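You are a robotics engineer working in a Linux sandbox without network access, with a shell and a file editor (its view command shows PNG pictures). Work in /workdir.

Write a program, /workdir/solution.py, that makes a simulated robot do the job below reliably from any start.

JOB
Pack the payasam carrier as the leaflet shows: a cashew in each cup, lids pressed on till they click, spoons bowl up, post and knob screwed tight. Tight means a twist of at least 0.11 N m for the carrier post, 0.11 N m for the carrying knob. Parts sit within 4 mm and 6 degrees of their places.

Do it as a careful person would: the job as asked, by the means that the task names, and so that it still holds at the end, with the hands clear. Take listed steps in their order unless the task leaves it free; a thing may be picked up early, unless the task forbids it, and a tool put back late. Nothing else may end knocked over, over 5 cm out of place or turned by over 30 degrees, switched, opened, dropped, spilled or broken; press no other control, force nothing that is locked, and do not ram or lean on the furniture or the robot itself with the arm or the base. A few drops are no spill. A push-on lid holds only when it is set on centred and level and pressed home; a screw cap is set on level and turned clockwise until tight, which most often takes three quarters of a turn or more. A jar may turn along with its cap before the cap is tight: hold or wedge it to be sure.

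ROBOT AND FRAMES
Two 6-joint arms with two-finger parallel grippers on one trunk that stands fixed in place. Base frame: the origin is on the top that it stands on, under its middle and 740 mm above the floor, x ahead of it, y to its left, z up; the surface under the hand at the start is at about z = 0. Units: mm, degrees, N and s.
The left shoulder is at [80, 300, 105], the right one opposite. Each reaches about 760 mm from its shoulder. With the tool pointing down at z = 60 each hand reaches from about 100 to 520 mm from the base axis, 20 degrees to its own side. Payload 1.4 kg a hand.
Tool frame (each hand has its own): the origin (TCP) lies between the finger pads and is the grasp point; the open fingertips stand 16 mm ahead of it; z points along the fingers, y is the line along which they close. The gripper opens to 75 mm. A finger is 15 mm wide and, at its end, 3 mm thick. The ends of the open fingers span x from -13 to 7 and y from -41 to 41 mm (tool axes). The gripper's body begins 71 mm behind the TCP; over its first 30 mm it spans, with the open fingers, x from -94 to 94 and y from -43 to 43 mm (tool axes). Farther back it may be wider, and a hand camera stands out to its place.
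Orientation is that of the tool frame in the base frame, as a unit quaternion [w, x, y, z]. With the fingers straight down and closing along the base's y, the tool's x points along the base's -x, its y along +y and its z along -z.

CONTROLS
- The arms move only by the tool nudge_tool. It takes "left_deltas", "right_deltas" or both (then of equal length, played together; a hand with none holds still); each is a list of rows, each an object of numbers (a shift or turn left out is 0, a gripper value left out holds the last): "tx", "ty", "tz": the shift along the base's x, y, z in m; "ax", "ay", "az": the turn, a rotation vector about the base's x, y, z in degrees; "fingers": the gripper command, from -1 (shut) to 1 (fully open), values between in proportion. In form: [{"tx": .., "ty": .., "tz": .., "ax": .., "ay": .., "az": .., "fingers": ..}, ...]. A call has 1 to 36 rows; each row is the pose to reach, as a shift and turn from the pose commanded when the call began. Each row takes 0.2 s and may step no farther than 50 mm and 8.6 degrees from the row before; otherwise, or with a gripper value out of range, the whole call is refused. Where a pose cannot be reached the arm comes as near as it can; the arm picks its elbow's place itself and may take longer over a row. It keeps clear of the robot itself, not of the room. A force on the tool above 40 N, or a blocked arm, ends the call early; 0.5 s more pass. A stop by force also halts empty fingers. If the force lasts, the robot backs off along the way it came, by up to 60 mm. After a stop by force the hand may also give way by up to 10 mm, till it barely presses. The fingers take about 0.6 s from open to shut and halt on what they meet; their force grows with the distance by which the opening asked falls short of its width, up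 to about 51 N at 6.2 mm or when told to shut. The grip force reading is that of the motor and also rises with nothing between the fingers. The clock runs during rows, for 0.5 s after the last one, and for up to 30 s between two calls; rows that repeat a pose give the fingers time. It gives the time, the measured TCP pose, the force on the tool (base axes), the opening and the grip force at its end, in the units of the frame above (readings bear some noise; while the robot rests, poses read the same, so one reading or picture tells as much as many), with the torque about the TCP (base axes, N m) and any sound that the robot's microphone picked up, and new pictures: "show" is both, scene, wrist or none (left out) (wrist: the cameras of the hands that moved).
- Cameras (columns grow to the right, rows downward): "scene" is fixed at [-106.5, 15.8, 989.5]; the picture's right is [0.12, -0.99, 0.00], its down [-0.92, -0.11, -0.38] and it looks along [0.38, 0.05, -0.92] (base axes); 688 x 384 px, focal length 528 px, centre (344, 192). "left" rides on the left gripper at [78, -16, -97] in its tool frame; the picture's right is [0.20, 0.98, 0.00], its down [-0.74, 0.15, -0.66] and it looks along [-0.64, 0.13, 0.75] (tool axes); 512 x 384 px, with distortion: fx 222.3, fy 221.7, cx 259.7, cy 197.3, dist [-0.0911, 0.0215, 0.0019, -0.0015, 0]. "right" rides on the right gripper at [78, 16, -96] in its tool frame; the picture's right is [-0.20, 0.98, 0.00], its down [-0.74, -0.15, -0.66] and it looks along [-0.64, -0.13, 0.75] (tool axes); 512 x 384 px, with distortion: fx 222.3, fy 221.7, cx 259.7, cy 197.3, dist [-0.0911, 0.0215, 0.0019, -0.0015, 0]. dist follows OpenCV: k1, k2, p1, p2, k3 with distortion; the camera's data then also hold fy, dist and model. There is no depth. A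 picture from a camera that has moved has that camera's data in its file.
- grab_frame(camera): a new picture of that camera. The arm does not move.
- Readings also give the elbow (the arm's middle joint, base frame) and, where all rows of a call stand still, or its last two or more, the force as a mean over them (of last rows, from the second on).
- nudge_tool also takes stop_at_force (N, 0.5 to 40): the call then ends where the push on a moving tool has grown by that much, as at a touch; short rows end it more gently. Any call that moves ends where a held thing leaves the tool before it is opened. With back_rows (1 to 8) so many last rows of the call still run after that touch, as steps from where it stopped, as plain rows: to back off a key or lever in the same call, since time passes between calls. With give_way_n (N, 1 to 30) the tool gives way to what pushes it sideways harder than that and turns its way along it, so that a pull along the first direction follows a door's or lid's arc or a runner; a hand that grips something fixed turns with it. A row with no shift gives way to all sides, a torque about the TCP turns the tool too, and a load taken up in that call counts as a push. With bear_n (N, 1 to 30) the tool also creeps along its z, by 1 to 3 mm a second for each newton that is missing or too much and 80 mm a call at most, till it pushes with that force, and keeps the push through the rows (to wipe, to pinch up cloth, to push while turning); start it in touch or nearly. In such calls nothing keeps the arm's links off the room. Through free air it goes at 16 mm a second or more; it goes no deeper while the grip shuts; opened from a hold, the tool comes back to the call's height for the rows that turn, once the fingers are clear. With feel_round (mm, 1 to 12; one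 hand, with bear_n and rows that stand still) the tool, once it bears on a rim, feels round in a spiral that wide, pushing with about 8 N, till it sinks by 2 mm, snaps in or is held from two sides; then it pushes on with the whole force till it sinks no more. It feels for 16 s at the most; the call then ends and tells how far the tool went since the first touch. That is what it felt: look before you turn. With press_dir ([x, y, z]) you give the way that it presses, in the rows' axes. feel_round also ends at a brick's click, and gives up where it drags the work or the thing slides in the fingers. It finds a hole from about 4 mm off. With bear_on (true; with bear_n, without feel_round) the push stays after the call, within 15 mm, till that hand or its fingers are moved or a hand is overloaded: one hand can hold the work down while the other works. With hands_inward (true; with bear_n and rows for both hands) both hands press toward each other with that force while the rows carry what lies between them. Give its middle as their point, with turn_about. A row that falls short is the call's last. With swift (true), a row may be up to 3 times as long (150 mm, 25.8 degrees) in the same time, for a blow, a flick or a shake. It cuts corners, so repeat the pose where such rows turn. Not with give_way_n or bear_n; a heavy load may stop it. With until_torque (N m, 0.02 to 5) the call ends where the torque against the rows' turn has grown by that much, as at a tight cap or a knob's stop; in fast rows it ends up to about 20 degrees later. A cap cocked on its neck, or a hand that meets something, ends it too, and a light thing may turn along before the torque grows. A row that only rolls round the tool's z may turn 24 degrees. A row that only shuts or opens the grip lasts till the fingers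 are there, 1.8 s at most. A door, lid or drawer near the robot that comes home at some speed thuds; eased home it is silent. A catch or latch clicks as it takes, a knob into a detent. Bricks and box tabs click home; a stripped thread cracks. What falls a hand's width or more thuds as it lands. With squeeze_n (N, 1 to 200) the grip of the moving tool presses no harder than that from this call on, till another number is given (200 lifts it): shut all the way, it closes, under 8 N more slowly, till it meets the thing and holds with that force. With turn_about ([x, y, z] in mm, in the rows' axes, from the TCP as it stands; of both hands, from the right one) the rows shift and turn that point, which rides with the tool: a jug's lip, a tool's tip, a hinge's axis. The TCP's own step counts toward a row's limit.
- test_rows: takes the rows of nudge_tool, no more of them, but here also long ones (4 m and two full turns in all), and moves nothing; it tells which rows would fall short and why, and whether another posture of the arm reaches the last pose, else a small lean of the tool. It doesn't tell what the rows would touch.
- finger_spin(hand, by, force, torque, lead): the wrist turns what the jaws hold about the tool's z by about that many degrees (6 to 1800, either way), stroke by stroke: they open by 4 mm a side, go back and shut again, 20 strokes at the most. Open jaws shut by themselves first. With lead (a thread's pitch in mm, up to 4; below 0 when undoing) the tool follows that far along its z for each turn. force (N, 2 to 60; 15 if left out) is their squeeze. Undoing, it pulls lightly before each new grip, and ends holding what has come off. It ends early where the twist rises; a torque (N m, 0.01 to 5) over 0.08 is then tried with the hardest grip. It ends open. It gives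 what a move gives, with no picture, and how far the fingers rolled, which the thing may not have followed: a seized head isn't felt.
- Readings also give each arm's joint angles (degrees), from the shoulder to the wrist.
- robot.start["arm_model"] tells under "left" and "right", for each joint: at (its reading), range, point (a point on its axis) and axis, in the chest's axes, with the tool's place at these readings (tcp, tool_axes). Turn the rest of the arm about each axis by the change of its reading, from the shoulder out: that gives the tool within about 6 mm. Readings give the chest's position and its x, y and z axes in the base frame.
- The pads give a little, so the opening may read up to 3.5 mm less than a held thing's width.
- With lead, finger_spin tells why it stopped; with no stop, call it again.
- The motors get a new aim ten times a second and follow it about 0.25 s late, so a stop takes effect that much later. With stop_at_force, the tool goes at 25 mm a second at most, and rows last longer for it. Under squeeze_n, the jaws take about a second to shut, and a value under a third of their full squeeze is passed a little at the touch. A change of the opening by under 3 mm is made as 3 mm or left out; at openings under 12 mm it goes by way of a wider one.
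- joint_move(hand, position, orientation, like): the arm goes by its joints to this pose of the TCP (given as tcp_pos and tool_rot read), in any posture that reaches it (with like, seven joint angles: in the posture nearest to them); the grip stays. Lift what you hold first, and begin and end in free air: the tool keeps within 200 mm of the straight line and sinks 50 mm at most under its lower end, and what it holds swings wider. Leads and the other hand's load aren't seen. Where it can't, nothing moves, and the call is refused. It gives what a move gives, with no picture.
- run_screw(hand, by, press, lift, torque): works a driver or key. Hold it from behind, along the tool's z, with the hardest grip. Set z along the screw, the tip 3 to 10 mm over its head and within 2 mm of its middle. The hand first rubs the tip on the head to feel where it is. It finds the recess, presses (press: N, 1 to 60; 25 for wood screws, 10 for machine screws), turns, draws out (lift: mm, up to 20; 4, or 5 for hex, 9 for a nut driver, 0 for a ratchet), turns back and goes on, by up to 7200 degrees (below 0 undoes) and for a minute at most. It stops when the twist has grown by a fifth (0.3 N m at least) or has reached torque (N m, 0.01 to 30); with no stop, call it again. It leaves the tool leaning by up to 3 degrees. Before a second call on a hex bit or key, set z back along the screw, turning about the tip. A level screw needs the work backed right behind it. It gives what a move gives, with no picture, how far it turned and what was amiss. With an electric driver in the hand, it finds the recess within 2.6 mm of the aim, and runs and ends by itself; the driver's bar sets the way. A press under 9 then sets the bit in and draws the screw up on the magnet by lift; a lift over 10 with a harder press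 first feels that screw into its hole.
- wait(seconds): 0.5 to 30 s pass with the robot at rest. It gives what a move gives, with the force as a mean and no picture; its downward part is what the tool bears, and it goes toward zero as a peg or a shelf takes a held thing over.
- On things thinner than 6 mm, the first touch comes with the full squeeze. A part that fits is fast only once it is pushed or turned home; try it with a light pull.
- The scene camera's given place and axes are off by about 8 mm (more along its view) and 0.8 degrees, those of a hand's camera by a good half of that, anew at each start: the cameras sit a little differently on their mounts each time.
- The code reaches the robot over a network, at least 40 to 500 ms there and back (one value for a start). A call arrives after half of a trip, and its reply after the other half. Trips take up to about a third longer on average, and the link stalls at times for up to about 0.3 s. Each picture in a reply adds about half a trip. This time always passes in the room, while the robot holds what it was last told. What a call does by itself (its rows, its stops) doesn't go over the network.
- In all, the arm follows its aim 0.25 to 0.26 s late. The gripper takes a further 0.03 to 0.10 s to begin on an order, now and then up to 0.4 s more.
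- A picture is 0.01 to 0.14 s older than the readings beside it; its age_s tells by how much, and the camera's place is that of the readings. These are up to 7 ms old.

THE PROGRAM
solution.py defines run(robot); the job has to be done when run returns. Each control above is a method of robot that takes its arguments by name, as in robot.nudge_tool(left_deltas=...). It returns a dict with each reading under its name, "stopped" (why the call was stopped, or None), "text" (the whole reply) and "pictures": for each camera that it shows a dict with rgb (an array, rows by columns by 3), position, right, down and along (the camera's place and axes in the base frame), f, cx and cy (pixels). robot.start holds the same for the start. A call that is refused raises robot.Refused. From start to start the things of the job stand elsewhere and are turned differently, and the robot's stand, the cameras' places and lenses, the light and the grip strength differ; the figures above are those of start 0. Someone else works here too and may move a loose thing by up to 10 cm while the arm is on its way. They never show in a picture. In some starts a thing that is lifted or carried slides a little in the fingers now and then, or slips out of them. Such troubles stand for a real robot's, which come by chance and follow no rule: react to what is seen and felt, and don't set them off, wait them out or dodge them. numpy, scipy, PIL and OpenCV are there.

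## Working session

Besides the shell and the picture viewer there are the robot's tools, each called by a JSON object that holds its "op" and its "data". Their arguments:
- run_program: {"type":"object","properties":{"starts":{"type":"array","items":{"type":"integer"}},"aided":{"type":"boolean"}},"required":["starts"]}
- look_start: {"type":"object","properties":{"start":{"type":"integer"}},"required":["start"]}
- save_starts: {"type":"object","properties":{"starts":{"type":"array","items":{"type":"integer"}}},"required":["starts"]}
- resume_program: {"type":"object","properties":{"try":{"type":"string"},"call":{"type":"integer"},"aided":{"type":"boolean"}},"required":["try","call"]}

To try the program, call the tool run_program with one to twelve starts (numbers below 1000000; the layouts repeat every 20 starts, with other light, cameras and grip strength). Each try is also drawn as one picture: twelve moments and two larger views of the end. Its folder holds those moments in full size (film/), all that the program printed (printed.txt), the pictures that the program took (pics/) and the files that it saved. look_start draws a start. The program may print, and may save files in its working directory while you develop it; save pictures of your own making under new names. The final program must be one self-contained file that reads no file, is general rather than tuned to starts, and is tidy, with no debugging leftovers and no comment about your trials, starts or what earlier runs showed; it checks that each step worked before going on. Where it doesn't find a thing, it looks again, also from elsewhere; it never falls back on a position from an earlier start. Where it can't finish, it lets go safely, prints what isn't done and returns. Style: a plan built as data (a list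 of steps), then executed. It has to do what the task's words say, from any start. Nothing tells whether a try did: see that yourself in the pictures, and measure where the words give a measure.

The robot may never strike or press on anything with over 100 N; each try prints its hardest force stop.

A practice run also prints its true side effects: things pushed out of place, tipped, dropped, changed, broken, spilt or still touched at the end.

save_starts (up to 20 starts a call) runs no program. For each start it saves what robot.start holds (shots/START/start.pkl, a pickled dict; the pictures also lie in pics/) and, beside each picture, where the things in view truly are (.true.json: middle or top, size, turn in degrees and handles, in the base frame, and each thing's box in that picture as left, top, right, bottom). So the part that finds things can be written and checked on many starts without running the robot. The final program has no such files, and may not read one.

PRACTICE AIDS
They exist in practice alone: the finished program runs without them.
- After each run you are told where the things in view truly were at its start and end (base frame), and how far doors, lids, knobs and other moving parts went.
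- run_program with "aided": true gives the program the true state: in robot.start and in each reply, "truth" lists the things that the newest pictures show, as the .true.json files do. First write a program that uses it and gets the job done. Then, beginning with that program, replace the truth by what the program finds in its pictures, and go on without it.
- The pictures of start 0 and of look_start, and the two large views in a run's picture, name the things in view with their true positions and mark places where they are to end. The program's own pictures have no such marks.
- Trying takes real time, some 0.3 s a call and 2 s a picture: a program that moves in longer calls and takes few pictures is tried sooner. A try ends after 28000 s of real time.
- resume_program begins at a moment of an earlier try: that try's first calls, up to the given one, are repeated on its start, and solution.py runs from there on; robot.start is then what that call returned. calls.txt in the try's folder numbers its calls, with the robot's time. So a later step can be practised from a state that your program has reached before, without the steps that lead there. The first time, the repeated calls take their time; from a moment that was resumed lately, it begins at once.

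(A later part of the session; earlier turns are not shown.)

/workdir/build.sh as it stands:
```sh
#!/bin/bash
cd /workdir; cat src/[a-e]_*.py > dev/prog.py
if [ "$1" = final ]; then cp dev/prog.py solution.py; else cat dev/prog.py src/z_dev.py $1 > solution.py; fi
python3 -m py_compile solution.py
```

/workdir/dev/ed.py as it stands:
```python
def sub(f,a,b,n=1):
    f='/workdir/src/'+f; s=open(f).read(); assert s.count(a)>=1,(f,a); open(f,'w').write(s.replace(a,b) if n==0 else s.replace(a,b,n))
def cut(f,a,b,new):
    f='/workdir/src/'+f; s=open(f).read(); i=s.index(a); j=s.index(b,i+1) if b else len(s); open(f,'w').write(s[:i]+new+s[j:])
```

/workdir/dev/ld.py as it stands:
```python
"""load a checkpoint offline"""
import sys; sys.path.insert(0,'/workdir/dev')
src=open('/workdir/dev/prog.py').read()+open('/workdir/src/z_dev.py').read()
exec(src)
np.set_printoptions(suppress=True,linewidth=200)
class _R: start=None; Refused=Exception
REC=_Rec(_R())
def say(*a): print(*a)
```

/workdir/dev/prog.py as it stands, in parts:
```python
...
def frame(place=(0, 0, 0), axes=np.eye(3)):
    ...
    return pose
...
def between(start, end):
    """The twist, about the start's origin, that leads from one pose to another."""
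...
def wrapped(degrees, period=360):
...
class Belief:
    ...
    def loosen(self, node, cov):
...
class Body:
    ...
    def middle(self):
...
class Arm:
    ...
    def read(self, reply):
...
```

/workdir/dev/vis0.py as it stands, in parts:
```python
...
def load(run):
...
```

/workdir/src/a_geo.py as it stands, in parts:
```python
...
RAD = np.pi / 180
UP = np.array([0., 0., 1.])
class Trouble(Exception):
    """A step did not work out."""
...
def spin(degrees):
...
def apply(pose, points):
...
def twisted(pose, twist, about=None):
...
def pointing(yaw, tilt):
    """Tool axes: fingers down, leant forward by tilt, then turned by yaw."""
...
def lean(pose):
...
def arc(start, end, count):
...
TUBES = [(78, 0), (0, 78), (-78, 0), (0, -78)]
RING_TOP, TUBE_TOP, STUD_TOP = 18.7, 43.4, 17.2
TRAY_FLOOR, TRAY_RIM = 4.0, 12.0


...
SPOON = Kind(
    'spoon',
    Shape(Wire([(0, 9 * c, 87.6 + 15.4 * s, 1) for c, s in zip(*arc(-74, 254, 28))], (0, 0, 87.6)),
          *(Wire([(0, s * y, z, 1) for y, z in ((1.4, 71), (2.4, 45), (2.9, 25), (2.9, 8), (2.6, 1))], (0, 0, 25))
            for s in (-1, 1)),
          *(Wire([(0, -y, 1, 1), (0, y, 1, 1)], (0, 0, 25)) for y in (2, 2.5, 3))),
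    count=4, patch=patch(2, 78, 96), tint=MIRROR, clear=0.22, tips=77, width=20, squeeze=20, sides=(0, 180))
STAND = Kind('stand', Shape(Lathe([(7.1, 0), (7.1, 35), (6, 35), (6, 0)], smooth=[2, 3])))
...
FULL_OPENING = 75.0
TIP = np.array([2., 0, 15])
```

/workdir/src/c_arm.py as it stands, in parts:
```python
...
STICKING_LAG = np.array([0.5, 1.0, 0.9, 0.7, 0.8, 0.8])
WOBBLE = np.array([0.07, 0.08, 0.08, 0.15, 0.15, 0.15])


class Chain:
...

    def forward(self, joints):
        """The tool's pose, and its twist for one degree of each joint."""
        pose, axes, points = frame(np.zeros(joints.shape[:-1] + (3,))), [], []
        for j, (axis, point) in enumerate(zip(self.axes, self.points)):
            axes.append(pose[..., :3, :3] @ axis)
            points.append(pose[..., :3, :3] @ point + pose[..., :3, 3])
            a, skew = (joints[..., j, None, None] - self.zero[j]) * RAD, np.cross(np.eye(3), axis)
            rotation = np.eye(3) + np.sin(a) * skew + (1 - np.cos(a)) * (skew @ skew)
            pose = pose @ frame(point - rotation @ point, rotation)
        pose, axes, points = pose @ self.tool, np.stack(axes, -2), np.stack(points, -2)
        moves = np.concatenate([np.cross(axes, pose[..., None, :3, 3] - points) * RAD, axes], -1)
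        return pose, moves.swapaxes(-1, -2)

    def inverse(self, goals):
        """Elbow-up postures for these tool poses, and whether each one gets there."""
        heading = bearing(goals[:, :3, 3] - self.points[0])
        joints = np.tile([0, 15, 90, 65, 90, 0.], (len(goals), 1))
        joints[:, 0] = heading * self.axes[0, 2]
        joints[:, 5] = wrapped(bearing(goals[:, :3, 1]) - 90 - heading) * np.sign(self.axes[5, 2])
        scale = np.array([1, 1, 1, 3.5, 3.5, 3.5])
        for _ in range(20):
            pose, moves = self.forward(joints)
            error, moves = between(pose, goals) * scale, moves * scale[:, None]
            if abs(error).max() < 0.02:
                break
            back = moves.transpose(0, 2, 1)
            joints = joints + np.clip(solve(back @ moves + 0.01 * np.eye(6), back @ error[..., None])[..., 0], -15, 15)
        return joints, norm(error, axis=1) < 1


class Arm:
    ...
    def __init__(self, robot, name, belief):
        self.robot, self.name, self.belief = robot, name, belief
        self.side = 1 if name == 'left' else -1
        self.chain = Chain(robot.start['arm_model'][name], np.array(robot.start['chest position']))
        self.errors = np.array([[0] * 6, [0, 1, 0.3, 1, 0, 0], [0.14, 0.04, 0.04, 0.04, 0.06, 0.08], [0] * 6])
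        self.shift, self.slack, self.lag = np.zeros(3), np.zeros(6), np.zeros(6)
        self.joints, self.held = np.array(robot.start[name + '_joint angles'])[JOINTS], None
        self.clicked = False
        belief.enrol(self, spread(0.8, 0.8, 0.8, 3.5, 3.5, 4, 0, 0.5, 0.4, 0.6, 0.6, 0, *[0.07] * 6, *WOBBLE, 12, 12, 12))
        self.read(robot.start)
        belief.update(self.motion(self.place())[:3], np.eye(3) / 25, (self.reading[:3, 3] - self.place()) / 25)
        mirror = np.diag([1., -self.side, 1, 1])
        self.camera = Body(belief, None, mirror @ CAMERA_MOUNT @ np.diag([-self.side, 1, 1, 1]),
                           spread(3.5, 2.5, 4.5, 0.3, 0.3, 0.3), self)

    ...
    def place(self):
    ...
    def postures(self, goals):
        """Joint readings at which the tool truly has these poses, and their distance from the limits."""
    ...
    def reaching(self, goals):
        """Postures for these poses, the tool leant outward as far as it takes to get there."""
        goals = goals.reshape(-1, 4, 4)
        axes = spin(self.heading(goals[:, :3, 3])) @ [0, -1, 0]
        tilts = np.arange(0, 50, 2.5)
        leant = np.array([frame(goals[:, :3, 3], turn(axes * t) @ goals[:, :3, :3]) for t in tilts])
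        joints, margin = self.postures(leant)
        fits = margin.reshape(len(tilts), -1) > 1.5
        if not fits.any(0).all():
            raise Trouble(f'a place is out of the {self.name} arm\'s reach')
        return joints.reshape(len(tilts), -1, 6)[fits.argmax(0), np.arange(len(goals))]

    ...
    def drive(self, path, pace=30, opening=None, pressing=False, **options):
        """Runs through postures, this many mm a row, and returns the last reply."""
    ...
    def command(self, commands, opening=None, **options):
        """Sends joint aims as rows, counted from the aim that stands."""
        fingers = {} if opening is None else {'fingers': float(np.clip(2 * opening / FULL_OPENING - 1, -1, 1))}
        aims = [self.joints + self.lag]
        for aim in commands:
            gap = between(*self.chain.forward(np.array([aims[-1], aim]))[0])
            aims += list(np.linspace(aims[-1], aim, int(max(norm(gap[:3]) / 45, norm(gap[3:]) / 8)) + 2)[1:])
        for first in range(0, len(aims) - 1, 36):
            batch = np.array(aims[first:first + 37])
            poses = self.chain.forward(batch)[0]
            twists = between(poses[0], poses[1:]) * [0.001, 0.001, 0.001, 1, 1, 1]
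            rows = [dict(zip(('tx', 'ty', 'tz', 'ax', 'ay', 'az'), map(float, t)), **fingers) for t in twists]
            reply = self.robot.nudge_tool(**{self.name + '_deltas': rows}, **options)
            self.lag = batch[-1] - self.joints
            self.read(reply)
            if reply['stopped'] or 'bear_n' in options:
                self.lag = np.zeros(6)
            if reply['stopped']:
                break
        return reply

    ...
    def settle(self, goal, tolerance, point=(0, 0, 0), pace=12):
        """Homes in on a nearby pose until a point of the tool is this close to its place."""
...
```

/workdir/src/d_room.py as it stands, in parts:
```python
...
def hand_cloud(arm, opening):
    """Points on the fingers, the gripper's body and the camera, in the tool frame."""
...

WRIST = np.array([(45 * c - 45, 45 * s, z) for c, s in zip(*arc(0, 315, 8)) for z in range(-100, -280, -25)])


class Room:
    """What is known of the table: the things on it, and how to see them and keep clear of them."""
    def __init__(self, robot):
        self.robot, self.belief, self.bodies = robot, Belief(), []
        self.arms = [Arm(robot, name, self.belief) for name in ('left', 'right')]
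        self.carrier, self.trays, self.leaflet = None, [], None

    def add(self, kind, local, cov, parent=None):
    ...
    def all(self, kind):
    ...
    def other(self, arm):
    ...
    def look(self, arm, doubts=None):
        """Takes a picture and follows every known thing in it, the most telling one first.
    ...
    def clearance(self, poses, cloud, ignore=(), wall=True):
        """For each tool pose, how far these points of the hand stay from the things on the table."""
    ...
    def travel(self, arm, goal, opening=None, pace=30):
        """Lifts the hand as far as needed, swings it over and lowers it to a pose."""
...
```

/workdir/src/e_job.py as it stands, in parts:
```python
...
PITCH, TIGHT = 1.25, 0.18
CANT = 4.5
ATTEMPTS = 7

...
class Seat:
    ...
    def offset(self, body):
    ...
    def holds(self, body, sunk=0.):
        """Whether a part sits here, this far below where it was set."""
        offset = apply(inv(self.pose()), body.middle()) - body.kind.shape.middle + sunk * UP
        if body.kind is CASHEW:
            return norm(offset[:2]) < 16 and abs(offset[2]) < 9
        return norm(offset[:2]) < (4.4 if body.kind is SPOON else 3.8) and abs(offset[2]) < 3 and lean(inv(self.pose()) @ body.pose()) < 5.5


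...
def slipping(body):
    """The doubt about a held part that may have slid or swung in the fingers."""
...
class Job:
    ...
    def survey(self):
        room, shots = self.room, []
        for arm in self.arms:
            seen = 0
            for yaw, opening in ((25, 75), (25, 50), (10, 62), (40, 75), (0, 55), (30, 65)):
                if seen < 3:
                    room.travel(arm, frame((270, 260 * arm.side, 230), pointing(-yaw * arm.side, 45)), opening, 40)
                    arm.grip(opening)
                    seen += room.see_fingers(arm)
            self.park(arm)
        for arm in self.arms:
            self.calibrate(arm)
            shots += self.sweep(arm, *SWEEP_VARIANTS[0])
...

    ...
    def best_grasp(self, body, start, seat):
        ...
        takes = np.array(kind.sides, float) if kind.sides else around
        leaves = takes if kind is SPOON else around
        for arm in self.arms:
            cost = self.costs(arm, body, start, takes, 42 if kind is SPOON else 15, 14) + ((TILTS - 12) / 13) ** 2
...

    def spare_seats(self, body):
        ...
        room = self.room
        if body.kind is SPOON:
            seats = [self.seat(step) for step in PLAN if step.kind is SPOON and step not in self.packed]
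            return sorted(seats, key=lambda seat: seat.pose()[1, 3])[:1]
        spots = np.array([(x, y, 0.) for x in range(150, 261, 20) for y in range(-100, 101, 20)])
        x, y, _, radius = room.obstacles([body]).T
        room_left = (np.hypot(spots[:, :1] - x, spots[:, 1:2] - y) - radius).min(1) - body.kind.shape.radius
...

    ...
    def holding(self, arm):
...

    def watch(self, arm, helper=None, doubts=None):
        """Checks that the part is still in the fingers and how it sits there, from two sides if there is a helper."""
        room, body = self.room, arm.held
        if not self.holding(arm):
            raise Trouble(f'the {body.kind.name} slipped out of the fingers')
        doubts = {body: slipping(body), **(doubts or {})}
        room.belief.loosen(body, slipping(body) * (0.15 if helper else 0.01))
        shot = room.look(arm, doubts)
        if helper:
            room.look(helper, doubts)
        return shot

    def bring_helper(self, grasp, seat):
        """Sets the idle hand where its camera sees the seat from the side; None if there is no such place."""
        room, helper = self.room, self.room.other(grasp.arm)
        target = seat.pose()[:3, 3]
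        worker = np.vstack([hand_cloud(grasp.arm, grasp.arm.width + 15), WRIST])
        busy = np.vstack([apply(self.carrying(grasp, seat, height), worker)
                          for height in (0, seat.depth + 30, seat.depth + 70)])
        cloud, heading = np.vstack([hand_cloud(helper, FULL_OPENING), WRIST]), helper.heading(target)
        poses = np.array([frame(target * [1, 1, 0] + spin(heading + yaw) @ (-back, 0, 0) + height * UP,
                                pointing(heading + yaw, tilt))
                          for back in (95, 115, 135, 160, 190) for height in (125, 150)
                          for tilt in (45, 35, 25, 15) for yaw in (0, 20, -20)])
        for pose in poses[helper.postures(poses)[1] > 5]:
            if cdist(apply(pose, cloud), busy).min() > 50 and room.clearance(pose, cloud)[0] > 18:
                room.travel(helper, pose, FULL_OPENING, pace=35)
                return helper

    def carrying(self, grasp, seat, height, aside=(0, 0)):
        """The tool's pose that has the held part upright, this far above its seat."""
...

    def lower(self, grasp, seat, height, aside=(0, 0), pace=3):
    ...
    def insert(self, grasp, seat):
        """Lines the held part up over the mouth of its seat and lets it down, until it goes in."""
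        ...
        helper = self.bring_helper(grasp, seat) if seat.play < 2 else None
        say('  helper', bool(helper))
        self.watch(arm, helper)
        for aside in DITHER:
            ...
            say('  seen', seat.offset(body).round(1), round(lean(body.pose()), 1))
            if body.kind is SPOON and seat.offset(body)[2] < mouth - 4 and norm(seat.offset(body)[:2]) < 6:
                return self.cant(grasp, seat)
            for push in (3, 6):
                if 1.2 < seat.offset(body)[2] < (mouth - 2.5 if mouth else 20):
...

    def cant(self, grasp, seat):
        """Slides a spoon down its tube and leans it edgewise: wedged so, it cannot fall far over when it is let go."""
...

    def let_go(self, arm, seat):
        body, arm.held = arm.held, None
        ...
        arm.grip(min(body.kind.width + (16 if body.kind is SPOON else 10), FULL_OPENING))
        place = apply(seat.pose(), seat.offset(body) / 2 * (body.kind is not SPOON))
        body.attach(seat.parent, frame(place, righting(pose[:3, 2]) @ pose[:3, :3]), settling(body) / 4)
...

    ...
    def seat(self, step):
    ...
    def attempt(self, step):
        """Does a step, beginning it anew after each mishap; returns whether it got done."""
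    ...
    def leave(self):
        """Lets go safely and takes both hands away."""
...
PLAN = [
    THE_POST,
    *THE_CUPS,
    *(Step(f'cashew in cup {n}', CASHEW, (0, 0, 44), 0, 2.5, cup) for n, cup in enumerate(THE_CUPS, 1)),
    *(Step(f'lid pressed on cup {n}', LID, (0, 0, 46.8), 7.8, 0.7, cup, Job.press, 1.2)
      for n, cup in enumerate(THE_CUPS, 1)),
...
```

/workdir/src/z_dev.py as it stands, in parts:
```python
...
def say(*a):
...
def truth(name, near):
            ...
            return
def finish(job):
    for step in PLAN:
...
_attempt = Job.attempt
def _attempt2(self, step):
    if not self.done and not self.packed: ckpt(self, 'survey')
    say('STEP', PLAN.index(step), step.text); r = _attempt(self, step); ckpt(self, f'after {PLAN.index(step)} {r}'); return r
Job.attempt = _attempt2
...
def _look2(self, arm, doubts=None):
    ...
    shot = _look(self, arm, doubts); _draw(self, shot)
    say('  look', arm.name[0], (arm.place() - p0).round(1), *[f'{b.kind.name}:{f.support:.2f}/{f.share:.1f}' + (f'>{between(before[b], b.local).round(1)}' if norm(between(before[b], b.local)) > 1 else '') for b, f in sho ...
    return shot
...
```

```bash
cd /workdir; export OMP_NUM_THREADS=1; cat > dev/t11.py <<'E'
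exec(open('/workdir/dev/ld.py').read())
import glob,pickle
def tool(r,a):
    w,x,y,z=r[a+'_tool_rot']; return frame(r[a+'_tcp_pos'],Rotation.from_quat([x,y,z,w]).as_matrix())
def cam(p): return frame(p['position'],np.array([p['right'],p['down'],p['along']]).T)
for run in ('022_start3','023_start5','023_start2'):
    st,log=pickle.load(open(f'runs/{run}/log.pkl','rb'))
    if run=='022_start3': print({k:v for k,v in st['pictures']['left'].items() if k!='rgb'})
    M={a:inv(tool(st,a))@cam(st['pictures'][a]) for a in ('left','right')}
    last={}; D=[]
    for i,(n,kw,r) in enumerate(log):
        if n=='nudge_tool':
            for a in M:
                if a+'_deltas' in kw: last[a]=(tool(r,a),len(kw[a+'_deltas']))
        elif n=='grab_frame':
            a=kw['camera']; T=cam(r['pictures'][a])@inv(M[a]); d=between(last[a][0],T)
            nxt=[q for m,k,q in log[i:] if m=='nudge_tool' and a+'_deltas' not in k][:1] if log[min(i+1,len(log)-1)][0]=='nudge_tool' and a+'_deltas' not in log[i+1][1] else []
            D.append(norm(d[:3]))
            if norm(d[:3])>1.0 and len(D)<400: print(run,i+1,a,last[a][1],d.round(1),r['pictures'][a].get('age_s'),[between(T,tool(q,a)).round(1) for q in nxt])
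    print(np.percentile(D,[50,80,90,95,99]).round(2))
E
python3 dev/t11.py | cut -c1-420 | head -50
```

```text
{'position': array([318.6, 279.8, 219.2]), 'right': array([-0.2041,  0.9789, -0.0063]), 'down': array([0.7441, 0.1594, 0.6487]), 'along': array([ 0.6361,  0.1277, -0.7609]), 'f': 222.3, 'cx': 259.7, 'cy': 197.3, 'fy': 221.7, 'dist': array([-0.0911,  0.0215,  0.0019, -0.0015,  0.    ]), 'model': 'radial', 'age_s': 0.12}
022_start3 3 left 1 [ 1.6 -0.4  0.7 -0.1  0.   0.1] 0.112 []
022_start3 6 left 1 [ 1.3 -0.4  0.4 -0.1 -0.1  0.1] 0.132 []
022_start3 9 left 1 [ 1.3 -0.2  0.6 -0.1 -0.1 -0. ] 0.132 []
022_start3 16 right 1 [ 0.7 -0.4 -0.8 -0.1  0.   0. ] 0.112 []
022_start3 26 left 11 [ 1.1  0.2  0.2  0.  -0.1  0. ] 0.127 []
022_start3 28 left 17 [ 0.3 -1.1  0.3 -0.1 -0.  -0.3] 0.132 []
022_start3 32 left 6 [ 0.4  0.9 -0.8  0.1  0.1  0.1] 0.137 []
022_start3 51 right 11 [ 0.9 -0.3 -0.5 -0.1  0.1  0. ] 0.126 []
022_start3 76 right 1 [ 0.3 -0.1 -1.1  0.1  0.1 -0.1] 0.125 []
022_start3 86 right 23 [ 0.5  0.7 -1.2  0.4 -0.2 -0.1] 0.131 []
022_start3 87 left 20 [ 0.8 -1.1  0.9 -0.   0.   0.1] 0.136 [array([-0.9,  1.1, -1.1,  0. , -0. , -0.1])]
022_start3 90 left 20 [ 0.8 -1.1  0.8 -0.   0.   0.1] 0.128 [array([-1. ,  1.1, -1.1,  0. , -0. , -0.1])]
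022_start3 96 left 20 [ 0.6 -1.2  0.6 -0.   0.1  0. ] 0.108 [array([-1. ,  1.1, -1.1,  0.1, -0. , -0.1])]
022_start3 107 left 22 [ 0.4 -1.2  0.2 -0.1  0.   0. ] 0.136 [array([-0.6,  1.1, -0.6,  0.2,  0. , -0.1])]
022_start3 111 left 22 [ 0.4 -1.2  0.1 -0.   0.  -0. ] 0.126 [array([-0.7,  1.2, -0.6,  0.1,  0. , -0.1])]
022_start3 114 left 22 [ 0.4 -1.1  0.1 -0.   0.  -0. ] 0.119 [array([-0.9,  1.2, -1.2,  0.1,  0. , -0.1])]
022_start3 128 right 1 [ 1.2 -0.1 -1.   0.  -0.1  0.2] 0.116 []
022_start3 136 right 21 [ 0.  -0.1  1.3  0.5 -0.4 -0.3] 0.12 []
022_start3 137 left 20 [ 0.5 -1.2  0.9 -0.1 -0.   0. ] 0.115 [array([-0.7,  1.2, -1. ,  0.1,  0. , -0. ])]
022_start3 141 left 20 [ 0.4 -1.2  0.7 -0.1 -0.   0. ] 0.129 [array([-0.7,  1.2, -1. ,  0.1,  0. , -0. ])]
022_start3 152 left 20 [ 0.2 -1.2  0.1 -0.1  0.1 -0. ] 0.123 [array([-1.1,  1.2, -1.2, -0. , -0. , -0.1])]
022_start3 197 left 20 [ 0.7 -0.8  0.7 -0.1 -0.   0.1] 0.11 [array([-0.6,  0.8, -1. ,  0.2, -0. , -0. ])]
022_start3 201 left 20 [ 0.7 -0.9  0.6 -0.1 -0.   0.1] 0.113 [array([-0.7,  0.9, -1.1,  0.1,  0. , -0.1])]
022_start3 205 left 20 [ 0.5 -0.9  0.5 -0.1  0.   0.1] 0.12 [array([-0.9,  1.1, -1.2,  0.1, -0. , -0.1])]
022_start3 215 right 24 [ 0.6  0.1 -1.1  0.2 -0.1  0.3] 0.137 []
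022_start3 216 left 21 [ 0.5 -1.1  0.6 -0.1  0.   0. ] 0.109 [array([-0.5,  1.1, -0.7,  0.1, -0. , -0. ])]
022_start3 219 right 1 [ 0.5 -0.1 -1.4 -0.  -0.1  0.1] 0.127 []
022_start3 220 left 21 [ 0.4 -1.1  0.5 -0.1  0.   0. ] 0.122 [array([-0.6,  1.1, -0.9,  0.1, -0. , -0. ])]
022_start3 223 left 21 [ 0.3 -1.   0.3 -0.1  0.   0. ] 0.128 [array([-0.7,  1.2, -1.2,  0.2,  0. , -0.1])]
022_start3 233 left 21 [ 0.3 -1.1  0.8 -0.2 -0.   0.1] 0.125 [array([-0.4,  1.2, -0.9,  0.2,  0. , -0.1])]
022_start3 239 left 21 [ 0.2 -1.1  0.6 -0.2  0.   0.1] 0.12 [array([-0.4,  1.2, -1. ,  0.1, -0.1, -0. ])]
022_start3 255 right 6 [ 0.6 -0.4  1.2  0.7 -0.3  0.3] 0.135 []
022_start3 256 left 22 [ 0.2 -1.4  0.4 -0.   0.1 -0.1] 0.12 [array([-1.2,  1. , -1.3,  0.2, -0. , -0.1])]
022_start3 260 left 22 [-0.5 -1.7 -0.4 -0.   0.1 -0.2] 0.123 [array([-0.7,  1.3, -0.9,  0.2,  0. , -0. ])]
022_start3 265 left 22 [-0.7 -1.7 -0.9  0.   0.1 -0.2] 0.132 [array([-0.4,  1.4, -1.2,  0.2,  0.1, -0. ])]
022_start3 276 left 23 [ 0.7 -1.6 -0.7 -0.1  0.1  0.1] 0.124 [array([-0.4,  1.3, -0.8,  0.2, -0. , -0.1])]
022_start3 279 right 1 [ 0.5  0.1 -0.9 -0.   0.   0.2] 0.135 []
022_start3 280 left 23 [ 0.7 -1.6 -0.9 -0.1  0.1  0.1] 0.13 [array([-0.4,  1.4, -0.9,  0.1, -0. ,  0. ])]
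022_start3 284 left 23 [ 0.6 -1.5 -1.2 -0.1  0.1  0.1] 0.134 [array([-0.3,  1.6, -1.5,  0.2,  0.1, -0.1])]
022_start3 295 left 23 [ 0.5 -1.1  0.7 -0.1  0.1  0. ] 0.112 [array([-0.6,  1.2, -1.1,  0.1,  0.1, -0.1])]
022_start3 298 right 1 [ 0.9 -0.2 -0.9  0.  -0.   0.1] 0.13 []
022_start3 299 left 23 [ 0.4 -1.1  0.3 -0.   0.1 -0. ] 0.135 [array([-0.8,  1.1, -1. ,  0.1, -0.1, -0.1])]
022_start3 302 right 4 [ 0.7 -0.1 -1.1 -0.  -0.   0.1] 0.124 []
022_start3 303 left 23 [ 0.3 -1.   0.1 -0.   0.1 -0. ] 0.119 [array([-0.8,  1. , -1.5,  0.1,  0.1, -0.1])]
022_start3 317 right 9 [ 0.8 -0.4 -0.6 -0.1  0.1 -0. ] 0.123 []
022_start3 331 right 21 [ 0.2  0.  -1.   0.  -0.1  0.1] 0.141 [array([-0.2, -0. ,  0.1, -0. ,  0.1, -0.1])]
022_start3 333 right 21 [ 0.2 -0.2 -1.1  0.  -0.1  0.1] 0.138 []
022_start3 334 left 23 [ 0.2 -1.3  0.5 -0.1  0.1  0.1] 0.129 [array([-0.3,  1.4, -0.7,  0.1,  0. , -0.1])]
022_start3 338 left 23 [ 0.2 -1.3  0.3 -0.1  0.1  0. ] 0.109 [array([-0.4,  1.4, -0.6,  0.1,  0. , -0.1])]
```

```bash
cd /workdir; python3 - <<'E'
import sys; sys.path.insert(0,'dev')
from ed import *
f='c_arm.py'
cut(f,"    def forward(self","    def inverse(",'''    def links(self, joints):
        """The tool's pose, and each joint's axis with a point on it."""
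        pose, axes, points = frame(np.zeros(joints.shape[:-1] + (3,))), [], []
        for j, (axis, point) in enumerate(zip(self.axes, self.points)):
            axes.append(pose[..., :3, :3] @ axis)
            points.append(pose[..., :3, :3] @ point + pose[..., :3, 3])
            a, skew = (joints[..., j, None, None] - self.zero[j]) * RAD, np.cross(np.eye(3), axis)
            rotation = np.eye(3) + np.sin(a) * skew + (1 - np.cos(a)) * (skew @ skew)
            pose = pose @ frame(point - rotation @ point, rotation)
        return pose @ self.tool, np.stack(axes, -2), np.stack(points, -2)

    def forward(self, joints):
        """The tool's pose, and its twist for one degree of each joint."""
        pose, axes, points = self.links(joints)
        moves = np.concatenate([np.cross(axes, pose[..., None, :3, 3] - points) * RAD, axes], -1)
        return pose, moves.swapaxes(-1, -2)

    def bones(self, joints):
        """For each of some postures, points along the forearm, the wrist and the hand."""
        pose, _, points = self.links(joints)
        ends = np.concatenate([points[:, 2:], apply(pose, HAND_BONES)], 1)
        return np.concatenate(np.linspace(ends[:, :-1], ends[:, 1:], 6), 1)

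''')
sub(f,"WOBBLE = np.array([0.07, 0.08, 0.08, 0.15, 0.15, 0.15])\n","""WOBBLE = np.array([0.07, 0.08, 0.08, 0.15, 0.15, 0.15])
HAND_BONES = [(-46, -45, -85), (-46, 45, -85), (70, 0, -97), (-20, 0, -85), (0, 0, 0)]
""")
sub(f,"""        self.clicked = False
        belief.enrol""","""        self.clicked, self.team = False, [self]
        belief.enrol""")
sub(f,"""            self.read(reply)
            if reply['stopped'] or""","""            for arm in self.team:
                arm.read(reply)
            if reply['stopped'] or""")
sub(f,'''the tool leant outward as far as it takes to get there."""''','''the tool leant outward or inward as far as it takes to get there."""''')
sub(f,"tilts = np.arange(0, 50, 2.5)","tilts = np.r_[0:50:2.5, -2.5:-35:-2.5]")
f='d_room.py'
sub(f,"""WRIST = np.array([(45 * c - 45, 45 * s, z) for c, s in zip(*arc(0, 315, 8)) for z in range(-100, -280, -25)])


""","")
sub(f,"""        self.carrier, self.trays, self.leaflet = None, [], None
""","""        for arm in self.arms:
            arm.team = self.arms
        self.carrier, self.trays, self.leaflet = None, [], None
""")
f='e_job.py'
cut(f,"    def watch(self","    def carrying(",'''    def watch(self, arm, helper=None, doubts=None):
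        """Checks that the part is still in the fingers and how it sits there, from two sides if there is a helper."""
        room, body = self.room, arm.held
        if not self.holding(arm):
            raise Trouble(f'the {body.kind.name} slipped out of the fingers')
        room.belief.loosen(body, slipping(body) * (0.15 if helper else 0.01))
        if helper:
            room.look(arm, {} if body.kind is SPOON else {body: slipping(body)})
        return room.look(helper or arm, {body: slipping(body), **(doubts or {})})

    def bring_helper(self, grasp, seat):
        """Sets the idle hand where its camera sees the seat from the side; None if there is no such place."""
        room, arm, helper = self.room, grasp.arm, self.room.other(grasp.arm)
        target, heading = seat.pose()[:3, 3], helper.heading(seat.pose()[:3, 3])
        work = np.array([self.carrying(grasp, seat, height) for height in np.linspace(0, seat.depth + 70, 4)])
        busy, cloud = np.vstack(arm.chain.bones(arm.reaching(work))), hand_cloud(helper, FULL_OPENING)
        poses = np.array([frame(target * [1, 1, 0] + spin(heading + yaw) @ (-back, 0, 0) + height * UP,
                                pointing(heading + yaw, tilt))
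                          for back in (95, 115, 135, 160, 190) for height in (125, 150)
                          for tilt in (45, 35, 25, 15, 0) for yaw in (0, 20, -20, 40, -40)])
        joints, margin = helper.postures(poses)
        for pose, bones in zip(poses[margin > 5], helper.chain.bones(joints[margin > 5])):
            if cdist(bones, busy).min() > ARMS_APART and room.clearance(pose, cloud)[0] > 18:
                room.travel(helper, pose, FULL_OPENING, pace=35)
                say('  helper', np.flatnonzero((poses == pose).all((1, 2))), round(cdist(bones, busy).min()))
                return helper

''')
sub(f,"        say('  helper', bool(helper))\n","")
sub(f,"CANT = 4.5\n","ARMS_APART = 115\n")
sub(f,"""            if body.kind is SPOON and seat.offset(body)[2] < mouth - 4 and norm(seat.offset(body)[:2]) < 6:
                return self.cant(grasp, seat)
""","""            if body.kind is SPOON:
                if seat.offset(body)[2] < mouth - 3.5 and norm(seat.offset(body)[:2]) < 7:
                    return self.prop(grasp, seat)
                continue
""")
cut(f,"    def cant(self","    def let_go(",'''    def prop(self, grasp, seat):
        """Slides a spoon down that wall of its tube which its bowl leans to, so that it stays upright when let go."""
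        arm, body = grasp.arm, grasp.arm.held

        def aim(height):
            foot = apply(seat.pose(), (2 * TUBE_PLAY, 0, height))
            pose = self.carrying(grasp, seat, height, (2 * TUBE_PLAY, 0))
            return twisted(pose, np.r_[0, 0, 0, -2 * seat.pose()[:3, 1]], foot)

        self.lower(grasp, seat, 18, pace=4)
        arm.drive(arm.reaching(np.array([aim(12), aim(4)])), 3)
        say('  slid', seat.offset(body).round(1), round(lean(body.pose()), 1), arm.force)
        arm.settle(aim(1.5), 1.0, TIP)
        say('  canted', seat.offset(body).round(1), (apply(inv(seat.pose()), apply(arm.pose(), TIP))).round(1), arm.force)
        if seat.offset(body)[2] > 15:
            raise Trouble('the spoon sticks in its tube')

''')
sub(f,"place = apply(seat.pose(), seat.offset(body) / 2 * (body.kind is not SPOON))","place = apply(seat.pose(), (TUBE_PLAY, 0, 0) if body.kind is SPOON else seat.offset(body) / 2)")
sub(f,"""        return norm(offset[:2]) < (4.4 if body.kind is SPOON else 3.8) and abs(offset[2]) < 3 and lean(inv(self.pose()) @ body.pose()) < 5.5
""","""        local = inv(self.pose()) @ body.pose()
        if body.kind is SPOON:
            return norm(apply(local, BOWL * UP)[:2]) < 5.2 and abs(offset[2]) < 3
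        return norm(offset[:2]) < 3.8 and abs(offset[2]) < 3 and lean(local) < 5.5
""")
sub(f,"        leaves = takes if kind is SPOON else around\n","        leaves = takes if kind is SPOON else around\n")
f='a_geo.py'
sub(f,"RING_TOP, TUBE_TOP, STUD_TOP = 18.7, 43.4, 17.2\n","RING_TOP, TUBE_TOP, STUD_TOP = 18.7, 43.4, 17.2\nTUBE_PLAY, BOWL = 2.7, 87.6\n")
sub(f,"9 * c, 87.6 + 15.4 * s, 1) for c, s in zip(*arc(-74, 254, 28))], (0, 0, 87.6))","9 * c, BOWL + 15.4 * s, 1) for c, s in zip(*arc(-74, 254, 28))], (0, 0, BOWL))")
sub(f,"sides=(0, 180))","sides=(0,))")
E
grep -n "sides\|clicked" src/*.py | cut -c1-160; ./build.sh dev/x7.py
```

```text
src/a_geo.py:228:    sides: tuple = ()       # the hand's yaws that suit it; any, if it is round
src/a_geo.py:267:    count=4, patch=patch(2, 78, 96), tint=MIRROR, clear=0.22, tips=77, width=20, squeeze=20, sides=(0,))
src/c_arm.py:77:        self.clicked, self.team = False, [self]
src/c_arm.py:94:        self.clicked = self.clicked or any(sound in str(reply.get('heard')) for sound in ('snap', 'click'))
src/e_job.py:106:        """Has a camera see the carrier from several sides."""
src/e_job.py:170:        """Looks round a place from three sides for whatever is missing."""
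src/e_job.py:216:        takes = np.array(kind.sides, float) if kind.sides else around
src/e_job.py:273:            each.clicked = False
src/e_job.py:315:        """Checks that the part is still in the fingers and how it sits there, from two sides if there is a helper."""
src/e_job.py:435:        """Raises if a part is seen to be out of its seat, or missed there; in doubt it is looked at from other sides."""
src/e_job.py:581:            if any(each.clicked for each in self.arms):
src/e_job.py:585:        if not any(each.clicked for each in self.arms):
```

```bash
cd /workdir; python3 - <<'E'
import sys; sys.path.insert(0,'dev')
from ed import *
f='z_dev.py'
sub(f,"def finish(job):",'''_NAMES = dict(cup='payasam cup', lid='cup lid', post='carrier post', knob='knob', washer='washer', plate='keeper', spoon='spoon', cashew='cashew')
_CAR = [None]
def _err(room, b):
    c = truth('carrier base', 0); _CAR[0] = c = c or _CAR[0]
    t = truth(_NAMES[b.kind.name], b.middle())
    if not (t and c and room.carrier): return ''
    e = b.middle() - room.carrier.middle() - (np.array(t[0]) - c[0])
    return f'ERR{e.round(0)} {t[1]}/{lean(b.pose()):.0f}' if norm(e) < 40 else ''
def _true(job, step):
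    b = job.packed.get(step); c = truth('carrier base', 0) or _CAR[0]
    t = b and truth(_NAMES[b.kind.name], b.middle())
    if t and c:
        at = np.array(step.at, float) + (step.on.at if step.on else 0)
        d = np.array(t[0]) - apply(frame(np.array(c[0]) * [1, 1, 0], spin(wrapped(c[2], 90))), at)
        say('TRUE', b.kind.name, d[:2].round(1), t[0][2], 'tilt', t[1], 'yaw', round(wrapped(t[2] - c[2], 90)))
def finish(job):''')
sub(f,"r = _attempt(self, step); ckpt","r = _attempt(self, step); _true(self, step); ckpt")
sub(f,"or norm(between(before[b], b.local)) > 3)])","or norm(between(before[b], b.local)) > 3)], *[_err(self, a.held) for a in self.arms if a.held])")
E
cat > dev/x7.py <<'E'
def experiment(robot):
    job = Job(robot); job.survey()
    for step in PLAN[16:]: job.attempt(step)
    job.leave()
E
cat > dev/sp.sh <<'E'
#!/bin/bash
for d in /workdir/runs/$1_start*; do echo == ${d##*_}; grep -E 'TRUE|canted|slid|TROUBLE|LOST|ROUTE|helper|other arm' $d/trace.txt | sed 's/  */ /g; s/\[ /[/g' | awk '/ROUTE/{printf "\n%s %s %s %s %s|", $1,$(NF-5),$(NF-4),$(NF-3),$NF; next} /helper/{printf " h%s",$3; next} /slid/{printf " s%s %s %s",$3,$4,$5; next} /canted/{printf " c%s %s %s g%s %s",$3,$4,$5,$6,$7; next} /TRUE/{printf " T%s %s t%s y%s",$4,$5,$(NF-2),$NF; next} /other arm/{printf " GUARD"; next} {printf " %s",$0}'; echo; done | grep . | cut -c1-230
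E
chmod +x dev/sp.sh; ./build.sh dev/x7.py
```

```text
(no output)
```

{"op": "run_program", "data": {"starts": [5,2,8,3], "aided": true}}

```text
start 5: the program ran to its end; ended at 488 s after 334 calls; force stops 0; side effects: none; picture: runs/024_start5/film.png
truly, at the start (base frame, mm): carrier base middle [315.0, 120.0, 22.0], turned -90.0 degrees; payasam cup middle [247.0, 289.0, 32.0], turned 83.0 degrees; payasam spoon middle [414.0, -40.0, 56.0], turned -90.0 degrees; payasam cup middle [218.0, 431.0, 32.0], turned 21.0 degrees; fried cashew middle [407.0, 472.0, 9.0], turned 20.0 degrees; payasam spoon middle [414.0, -90.0, 56.0], turned -90.0 degrees; payasam cup middle [362.0, 292.0, 32.0], turned 65.0 degrees; fried cashew middle [206.0, 353.0, 9.0], turned 21.0 degrees; payasam spoon middle [414.0, -140.0, 56.0], turned -90.0 degrees; payasam cup middle [324.0, 394.0, 32.0], turned 112.0 degrees; fried cashew middle [396.0, 368.0, 9.0], turned 86.0 degrees; payasam spoon middle [414.0, -190.0, 56.0], turned -90.0 degrees; keeper plate middle [265.0, -233.0, 10.0], turned 90.0 degrees; thick washer middle [350.0, -198.0, 8.0], turned 90.0 degrees; cup lid middle [241.0, -33.0, 10.0], turned 124.0 degrees; cup lid middle [238.0, -131.0, 10.0], turned -61.0 degrees
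truly, at the end (base frame, mm): carrier base middle [315.0, 120.0, 22.0], turned -90.0 degrees; payasam cup middle [247.0, 289.0, 32.0], turned 83.0 degrees; payasam spoon middle [395.0, 120.0, 59.0], turned -94.0 degrees; payasam cup middle [218.0, 431.0, 32.0], turned 21.0 degrees; fried cashew middle [407.0, 472.0, 9.0], turned 20.0 degrees; payasam spoon middle [317.0, 198.0, 59.0], turned -91.0 degrees; payasam cup middle [362.0, 292.0, 32.0], turned 65.0 degrees; fried cashew middle [206.0, 353.0, 9.0], turned 21.0 degrees; payasam spoon middle [317.0, 42.0, 59.0], turned -91.0 degrees; payasam cup middle [324.0, 394.0, 32.0], turned 112.0 degrees; fried cashew middle [396.0, 368.0, 9.0], turned 86.0 degrees; payasam spoon middle [241.0, 120.0, 59.0], turned -90.0 degrees; keeper plate middle [265.0, -233.0, 10.0], turned 90.0 degrees; thick washer middle [350.0, -198.0, 8.0], turned 90.0 degrees; cup lid middle [241.0, -33.0, 10.0], turned 124.0 degrees; cup lid middle [238.0, -131.0, 10.0], turned -61.0 degrees
spoon in tube 1: the spoon does not sit right
spoon in tube 1: the spoon does not sit right
real 488 cpu 32

start 2: the program ran to its end; ended at 407 s after 304 calls; force stops 0; side effects: none; picture: runs/024_start2/film.png
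truly, at the start (base frame, mm): carrier base middle [334.0, 74.0, 22.0], turned -175.0 degrees; fried cashew middle [247.0, 425.0, 9.0], turned 90.0 degrees; payasam spoon middle [408.0, -93.0, 56.0], turned -90.0 degrees; payasam cup middle [269.0, 353.0, 32.0], turned -98.0 degrees; fried cashew middle [350.0, 425.0, 9.0], turned 102.0 degrees; payasam spoon middle [408.0, -143.0, 56.0], turned -90.0 degrees; payasam cup middle [392.0, 252.0, 32.0], turned 66.0 degrees; fried cashew middle [316.0, 292.0, 9.0], turned -118.0 degrees; payasam spoon middle [409.0, -193.0, 56.0], turned -90.0 degrees; payasam cup middle [375.0, 330.0, 32.0], turned 90.0 degrees; fried cashew middle [424.0, 392.0, 9.0], turned -53.0 degrees; payasam spoon middle [409.0, -243.0, 56.0], turned -90.0 degrees; keeper plate middle [260.0, -287.0, 10.0], turned 90.0 degrees; thick washer middle [368.0, -256.0, 8.0], turned 154.0 degrees; cup lid middle [247.0, -99.0, 10.0], turned 90.0 degrees; cup lid middle [248.0, -184.0, 10.0], turned 90.0 degrees
truly, at the end (base frame, mm): carrier base middle [334.0, 74.0, 22.0], turned -176.0 degrees; payasam cup middle [233.0, 242.0, 32.0], turned 11.0 degrees; fried cashew middle [247.0, 425.0, 9.0], turned 90.0 degrees; payasam spoon middle [344.0, -3.0, 59.0], turned -86.0 degrees; payasam cup middle [269.0, 353.0, 32.0], turned -98.0 degrees; payasam spoon middle [258.0, 68.0, 59.0], turned -85.0 degrees; payasam spoon middle [332.0, 152.0, 59.0], turned -86.0 degrees; payasam spoon middle [414.0, 80.0, 59.0], turned -85.0 degrees; keeper plate middle [260.0, -287.0, 10.0], turned 90.0 degrees; thick washer middle [368.0, -256.0, 8.0], turned 154.0 degrees; cup lid middle [247.0, -99.0, 10.0], turned 90.0 degrees; cup lid middle [248.0,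 -184.0, 10.0], turned 90.0 degrees; cup lid middle [331.0, -99.0, 10.0], turned 90.0 degrees; cup lid middle [332.0, -184.0, 10.0], turned 90.0 degrees; carrier post middle [408.0, -303.0, 50.0], turned 90.0 degrees; carrying knob middle [353.0, -311.0, 25.0], turned 90.0 degrees
spoon in tube 3: the spoon does not sit right
spoon in tube 4: the spoon does not sit right
real 428 cpu 32

start 8: the program ran to its end; ended at 523 s after 368 calls; force stops 0; side effects: none; picture: runs/024_start8/film.png
truly, at the start (base frame, mm): carrier base middle [315.0, 120.0, 22.0], turned -90.0 degrees; payasam cup middle [277.0, 320.0, 32.0], turned -74.0 degrees; fried cashew middle [247.0, 475.0, 9.0], turned 90.0 degrees; payasam spoon middle [414.0, -40.0, 56.0], turned -90.0 degrees; payasam cup middle [276.0, 403.0, 32.0], turned -81.0 degrees; fried cashew middle [288.0, 460.0, 9.0], turned 96.0 degrees; payasam spoon middle [414.0, -90.0, 56.0], turned -90.0 degrees; payasam cup middle [392.0, 288.0, 32.0], turned 180.0 degrees; fried cashew middle [190.0, 466.0, 5.0], turned -87.0 degrees; payasam spoon middle [414.0, -140.0, 56.0], turned -90.0 degrees; payasam cup middle [375.0, 380.0, 32.0], turned 90.0 degrees; fried cashew middle [338.0, 257.0, 9.0], turned 32.0 degrees; payasam spoon middle [414.0, -190.0, 56.0], turned -90.0 degrees; keeper plate middle [265.0, -233.0, 10.0], turned 90.0 degrees; thick washer middle [191.0, -58.0, 4.0], turned -127.0 degrees; cup lid middle [253.0, -45.0, 10.0], turned 90.0 degrees
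truly, at the end (base frame, mm): carrier base middle [315.0, 120.0, 22.0], turned -90.0 degrees; payasam cup middle [277.0, 320.0, 32.0], turned -74.0 degrees; fried cashew middle [247.0, 475.0, 9.0], turned 90.0 degrees; payasam spoon middle [395.0, 120.0, 59.0], turned -89.0 degrees; payasam cup middle [276.0, 403.0, 32.0], turned -81.0 degrees; fried cashew middle [288.0, 460.0, 9.0], turned 96.0 degrees; payasam spoon middle [317.0, 198.0, 59.0], turned -90.0 degrees; payasam cup middle [392.0, 288.0, 32.0], turned 180.0 degrees; fried cashew middle [190.0, 466.0, 5.0], turned -87.0 degrees; payasam spoon middle [317.0, 42.0, 59.0], turned -93.0 degrees; payasam cup middle [375.0, 380.0, 32.0], turned 90.0 degrees; fried cashew middle [338.0, 257.0, 9.0], turned 32.0 degrees; payasam spoon middle [239.0, 120.0, 59.0], turned -91.0 degrees; keeper plate middle [265.0, -233.0, 10.0], turned 90.0 degrees; cup lid middle [253.0, -45.0, 10.0], turned 90.0 degrees; cup lid middle [253.0, -130.0, 10.0], turned 90.0 degrees
spoon in tube 3: the spoon does not sit right
spoon in tube 4: the spoon does not sit right
spoon in tube 4: the spoon does not sit right
real 520 cpu 34

start 3: the program ran to its end; ended at 295 s after 217 calls; force stops 0; side effects: none; picture: runs/024_start3/film.png
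truly, at the start (base frame, mm): carrier base middle [265.0, 20.0, 22.0], turned -90.0 degrees; payasam cup middle [238.0, 165.0, 32.0], turned 67.0 degrees; payasam spoon middle [364.0, -140.0, 56.0], turned -90.0 degrees; payasam cup middle [235.0, 263.0, 32.0], turned -178.0 degrees; fried cashew middle [327.0, 333.0, 9.0], turned -21.0 degrees; payasam spoon middle [364.0, -190.0, 56.0], turned -90.0 degrees; payasam cup middle [325.0, 190.0, 32.0], turned 90.0 degrees; fried cashew middle [273.0, 401.0, 9.0], turned 135.0 degrees; payasam spoon middle [364.0, -240.0, 56.0], turned -90.0 degrees; payasam cup middle [325.0, 280.0, 32.0], turned 90.0 degrees; fried cashew middle [224.0, 325.0, 9.0], turned -7.0 degrees; payasam spoon middle [364.0, -290.0, 56.0], turned -90.0 degrees; keeper plate middle [215.0, -333.0, 10.0], turned 90.0 degrees; thick washer middle [300.0, -298.0, 8.0], turned 90.0 degrees; cup lid middle [203.0, -145.0, 10.0], turned 90.0 degrees; cup lid middle [203.0, -230.0, 10.0], turned 90.0 degrees
truly, at the end (base frame, mm): carrier base middle [265.0, 20.0, 22.0], turned -90.0 degrees; payasam cup middle [238.0, 165.0, 32.0], turned 67.0 degrees; payasam spoon middle [268.0, -58.0, 59.0], turned -90.0 degrees; payasam cup middle [235.0, 263.0, 32.0], turned -178.0 degrees; fried cashew middle [327.0, 333.0, 9.0], turned -21.0 degrees; payasam spoon middle [189.0, 20.0, 59.0], turned -92.0 degrees; payasam cup middle [325.0, 190.0, 32.0], turned 90.0 degrees; fried cashew middle [273.0, 401.0, 9.0], turned 135.0 degrees; payasam spoon middle [268.0, 98.0, 59.0], turned -91.0 degrees; payasam cup middle [325.0, 280.0, 32.0], turned 90.0 degrees; fried cashew middle [224.0, 325.0, 9.0], turned -7.0 degrees; payasam spoon middle [346.0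, 20.0, 59.0], turned -89.0 degrees; keeper plate middle [215.0, -333.0, 10.0], turned 90.0 degrees; thick washer middle [300.0, -298.0, 8.0], turned 90.0 degrees; cup lid middle [203.0, -145.0, 10.0], turned 90.0 degrees; cup lid middle [203.0, -230.0, 10.0], turned 90.0 degrees
real 325 cpu 29
```

```bash
cd /workdir; dev/sp.sh 024; ls runs/024_start5 | grep -v '^o_\|^ck_'
```

```text
== start2
69 2.5 right 30.0 direct| h[104] s[2.1 0.1 0.8] c[4.5 0.2 0.9] g[-0.5 0.3 T[2.3 -0.8] t0 y0
109 5.5 right 40.0 direct| h[154] s[7. 0.7 5.1] c[5.6 0.9 2.7] g[-1.1 0.1 T[4.8 0.3] t4 y-1
142 1.5 right 20.0 direct| h[102] s[5.5 2.2 5.5] c[5.6 1.7 0.9] g[0.2 1.1 186 TROUBLE the spoon does not sit right
188 1.9 left 15.0 direct| h[51] s[5.3 -0.4 3.1] c[5.5 -0.6 1.1] g[1.8 -0.6 T[2.8 -0.6] t0 y2
221 0.8 right 15.0 direct| h[104] s[7.6 -0.5 4.7] c[6.7 0.3 0.4] g[2.4 -0.1 263 TROUBLE the spoon does not sit right
265 1.8 right 15.0 direct| h[104] s[6.3 0.6 2.4] c[5.8 0.5 2.3] g[2.4 0.1 T[4.6 0.8] t5 y0
== start3
69 1.0 right 20.0 direct| h[102] s[3.9 0.5 4.3] c[5.2 0.4 2.5] g[1.7 -0.1 T[3. 0.] t2 y1
104 3.0 right 30.0 direct| h[104] s[5.9 -0.7 2.8] c[6.4 -0.3 2.2] g[1.2 -0.2 T[3. 0.] t2 y-1
137 1.5 right 15.0 direct| h[100] s[5.4 -0. 4.8] c[4.7 -0.4 0.5] g[0. -0.4 T[2. 0.] t0 y-2
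175 1.0 right 15.0 direct| h[150] s[5.9 -0.3 4.9] c[5.8 0.2 1.4] g[1.5 0.2 T[3. 0.] t1 y0
== start5
69 2.2 left 25.0 direct| h[150] s[5.6 0.6 3.9] c[5.5 0.3 0.8] g[0.7 0.7 129 TROUBLE the spoon does not sit right
131 1.1 left 15.0 direct| h[101] s[6.1 0.5 5.1] c[5.4 -0.4 1.5] g[0. -0.4 174 TROUBLE the spoon does not sit right
176 2.3 left 15.0 direct| h[101] s[3.6 0.6 2.2] c[4. 0.4 2.3] g[0.6 -0. T[2. 0.] t0 y-4
209 5.5 left 40.0 direct| h[150] s[4.4 0.1 1.1] c[4.4 0.1 1.1] g[-1.7 -0.2 T[2. 0.] t0 y-1
242 4.7 right 35.0 direct| h[200] s[6. -0. -0.1] c[5.6 0.5 0.6] g[1.5 0.4 T[4. 0.] t3 y0 283 LOST cashew [206. 352. 4.]
290 1.3 right 20.0 direct| h[152] s[5.3 0.5 10.1] c[4.9 -0.7 0.7] g[3.9 -0.7 T[2. 0.] t2 y-1
== start8
73 1.8 left 25.0 direct| h[151] s[6.2 1.4 2. c[5.6 0.3 2.2] g[1.8 0.4 T[3. 0.] t2 y1
108 3.9 left 35.0 direct| h[151] s[2.9 1. 0.7] c[4.6 0.6 0.6] g[0.4 0.4 T[2. 0.] t1 y0
149 3.5 right 30.0 direct| s[2.6 1.6 3.1] c[3.7 0.6 0.6] g[1. 0.1 198 TROUBLE the spoon does not sit right
200 1.5 left 10.0 direct| h[150] s[4.5 0.5 4.1] c[4.5 0.2 1.1] g[1.4 0.6 T[2. 0.] t0 y-1
235 1.0 right 15.0 direct| h[152] s[3.4 0.1 5.7] c[5. 0.2 0.4] g[2. 0.1 285 TROUBLE the spoon does not sit right
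287 1.8 left 10.0 direct| h[150] s[4.4 0.4 3.6] c[5.1 0.5 1.1] g[3.1 0.8 326 TROUBLE the spoon does not sit right
328 2.4 left 10.0 direct| h[150] s[5. 0.4 5.7] c[5. -0.1 1.1] g[1.3 0. T[2. 0.] t0 y-3
calls.txt
film
film.png
log.pkl
pics
printed.txt
solution.py
trace.txt
```

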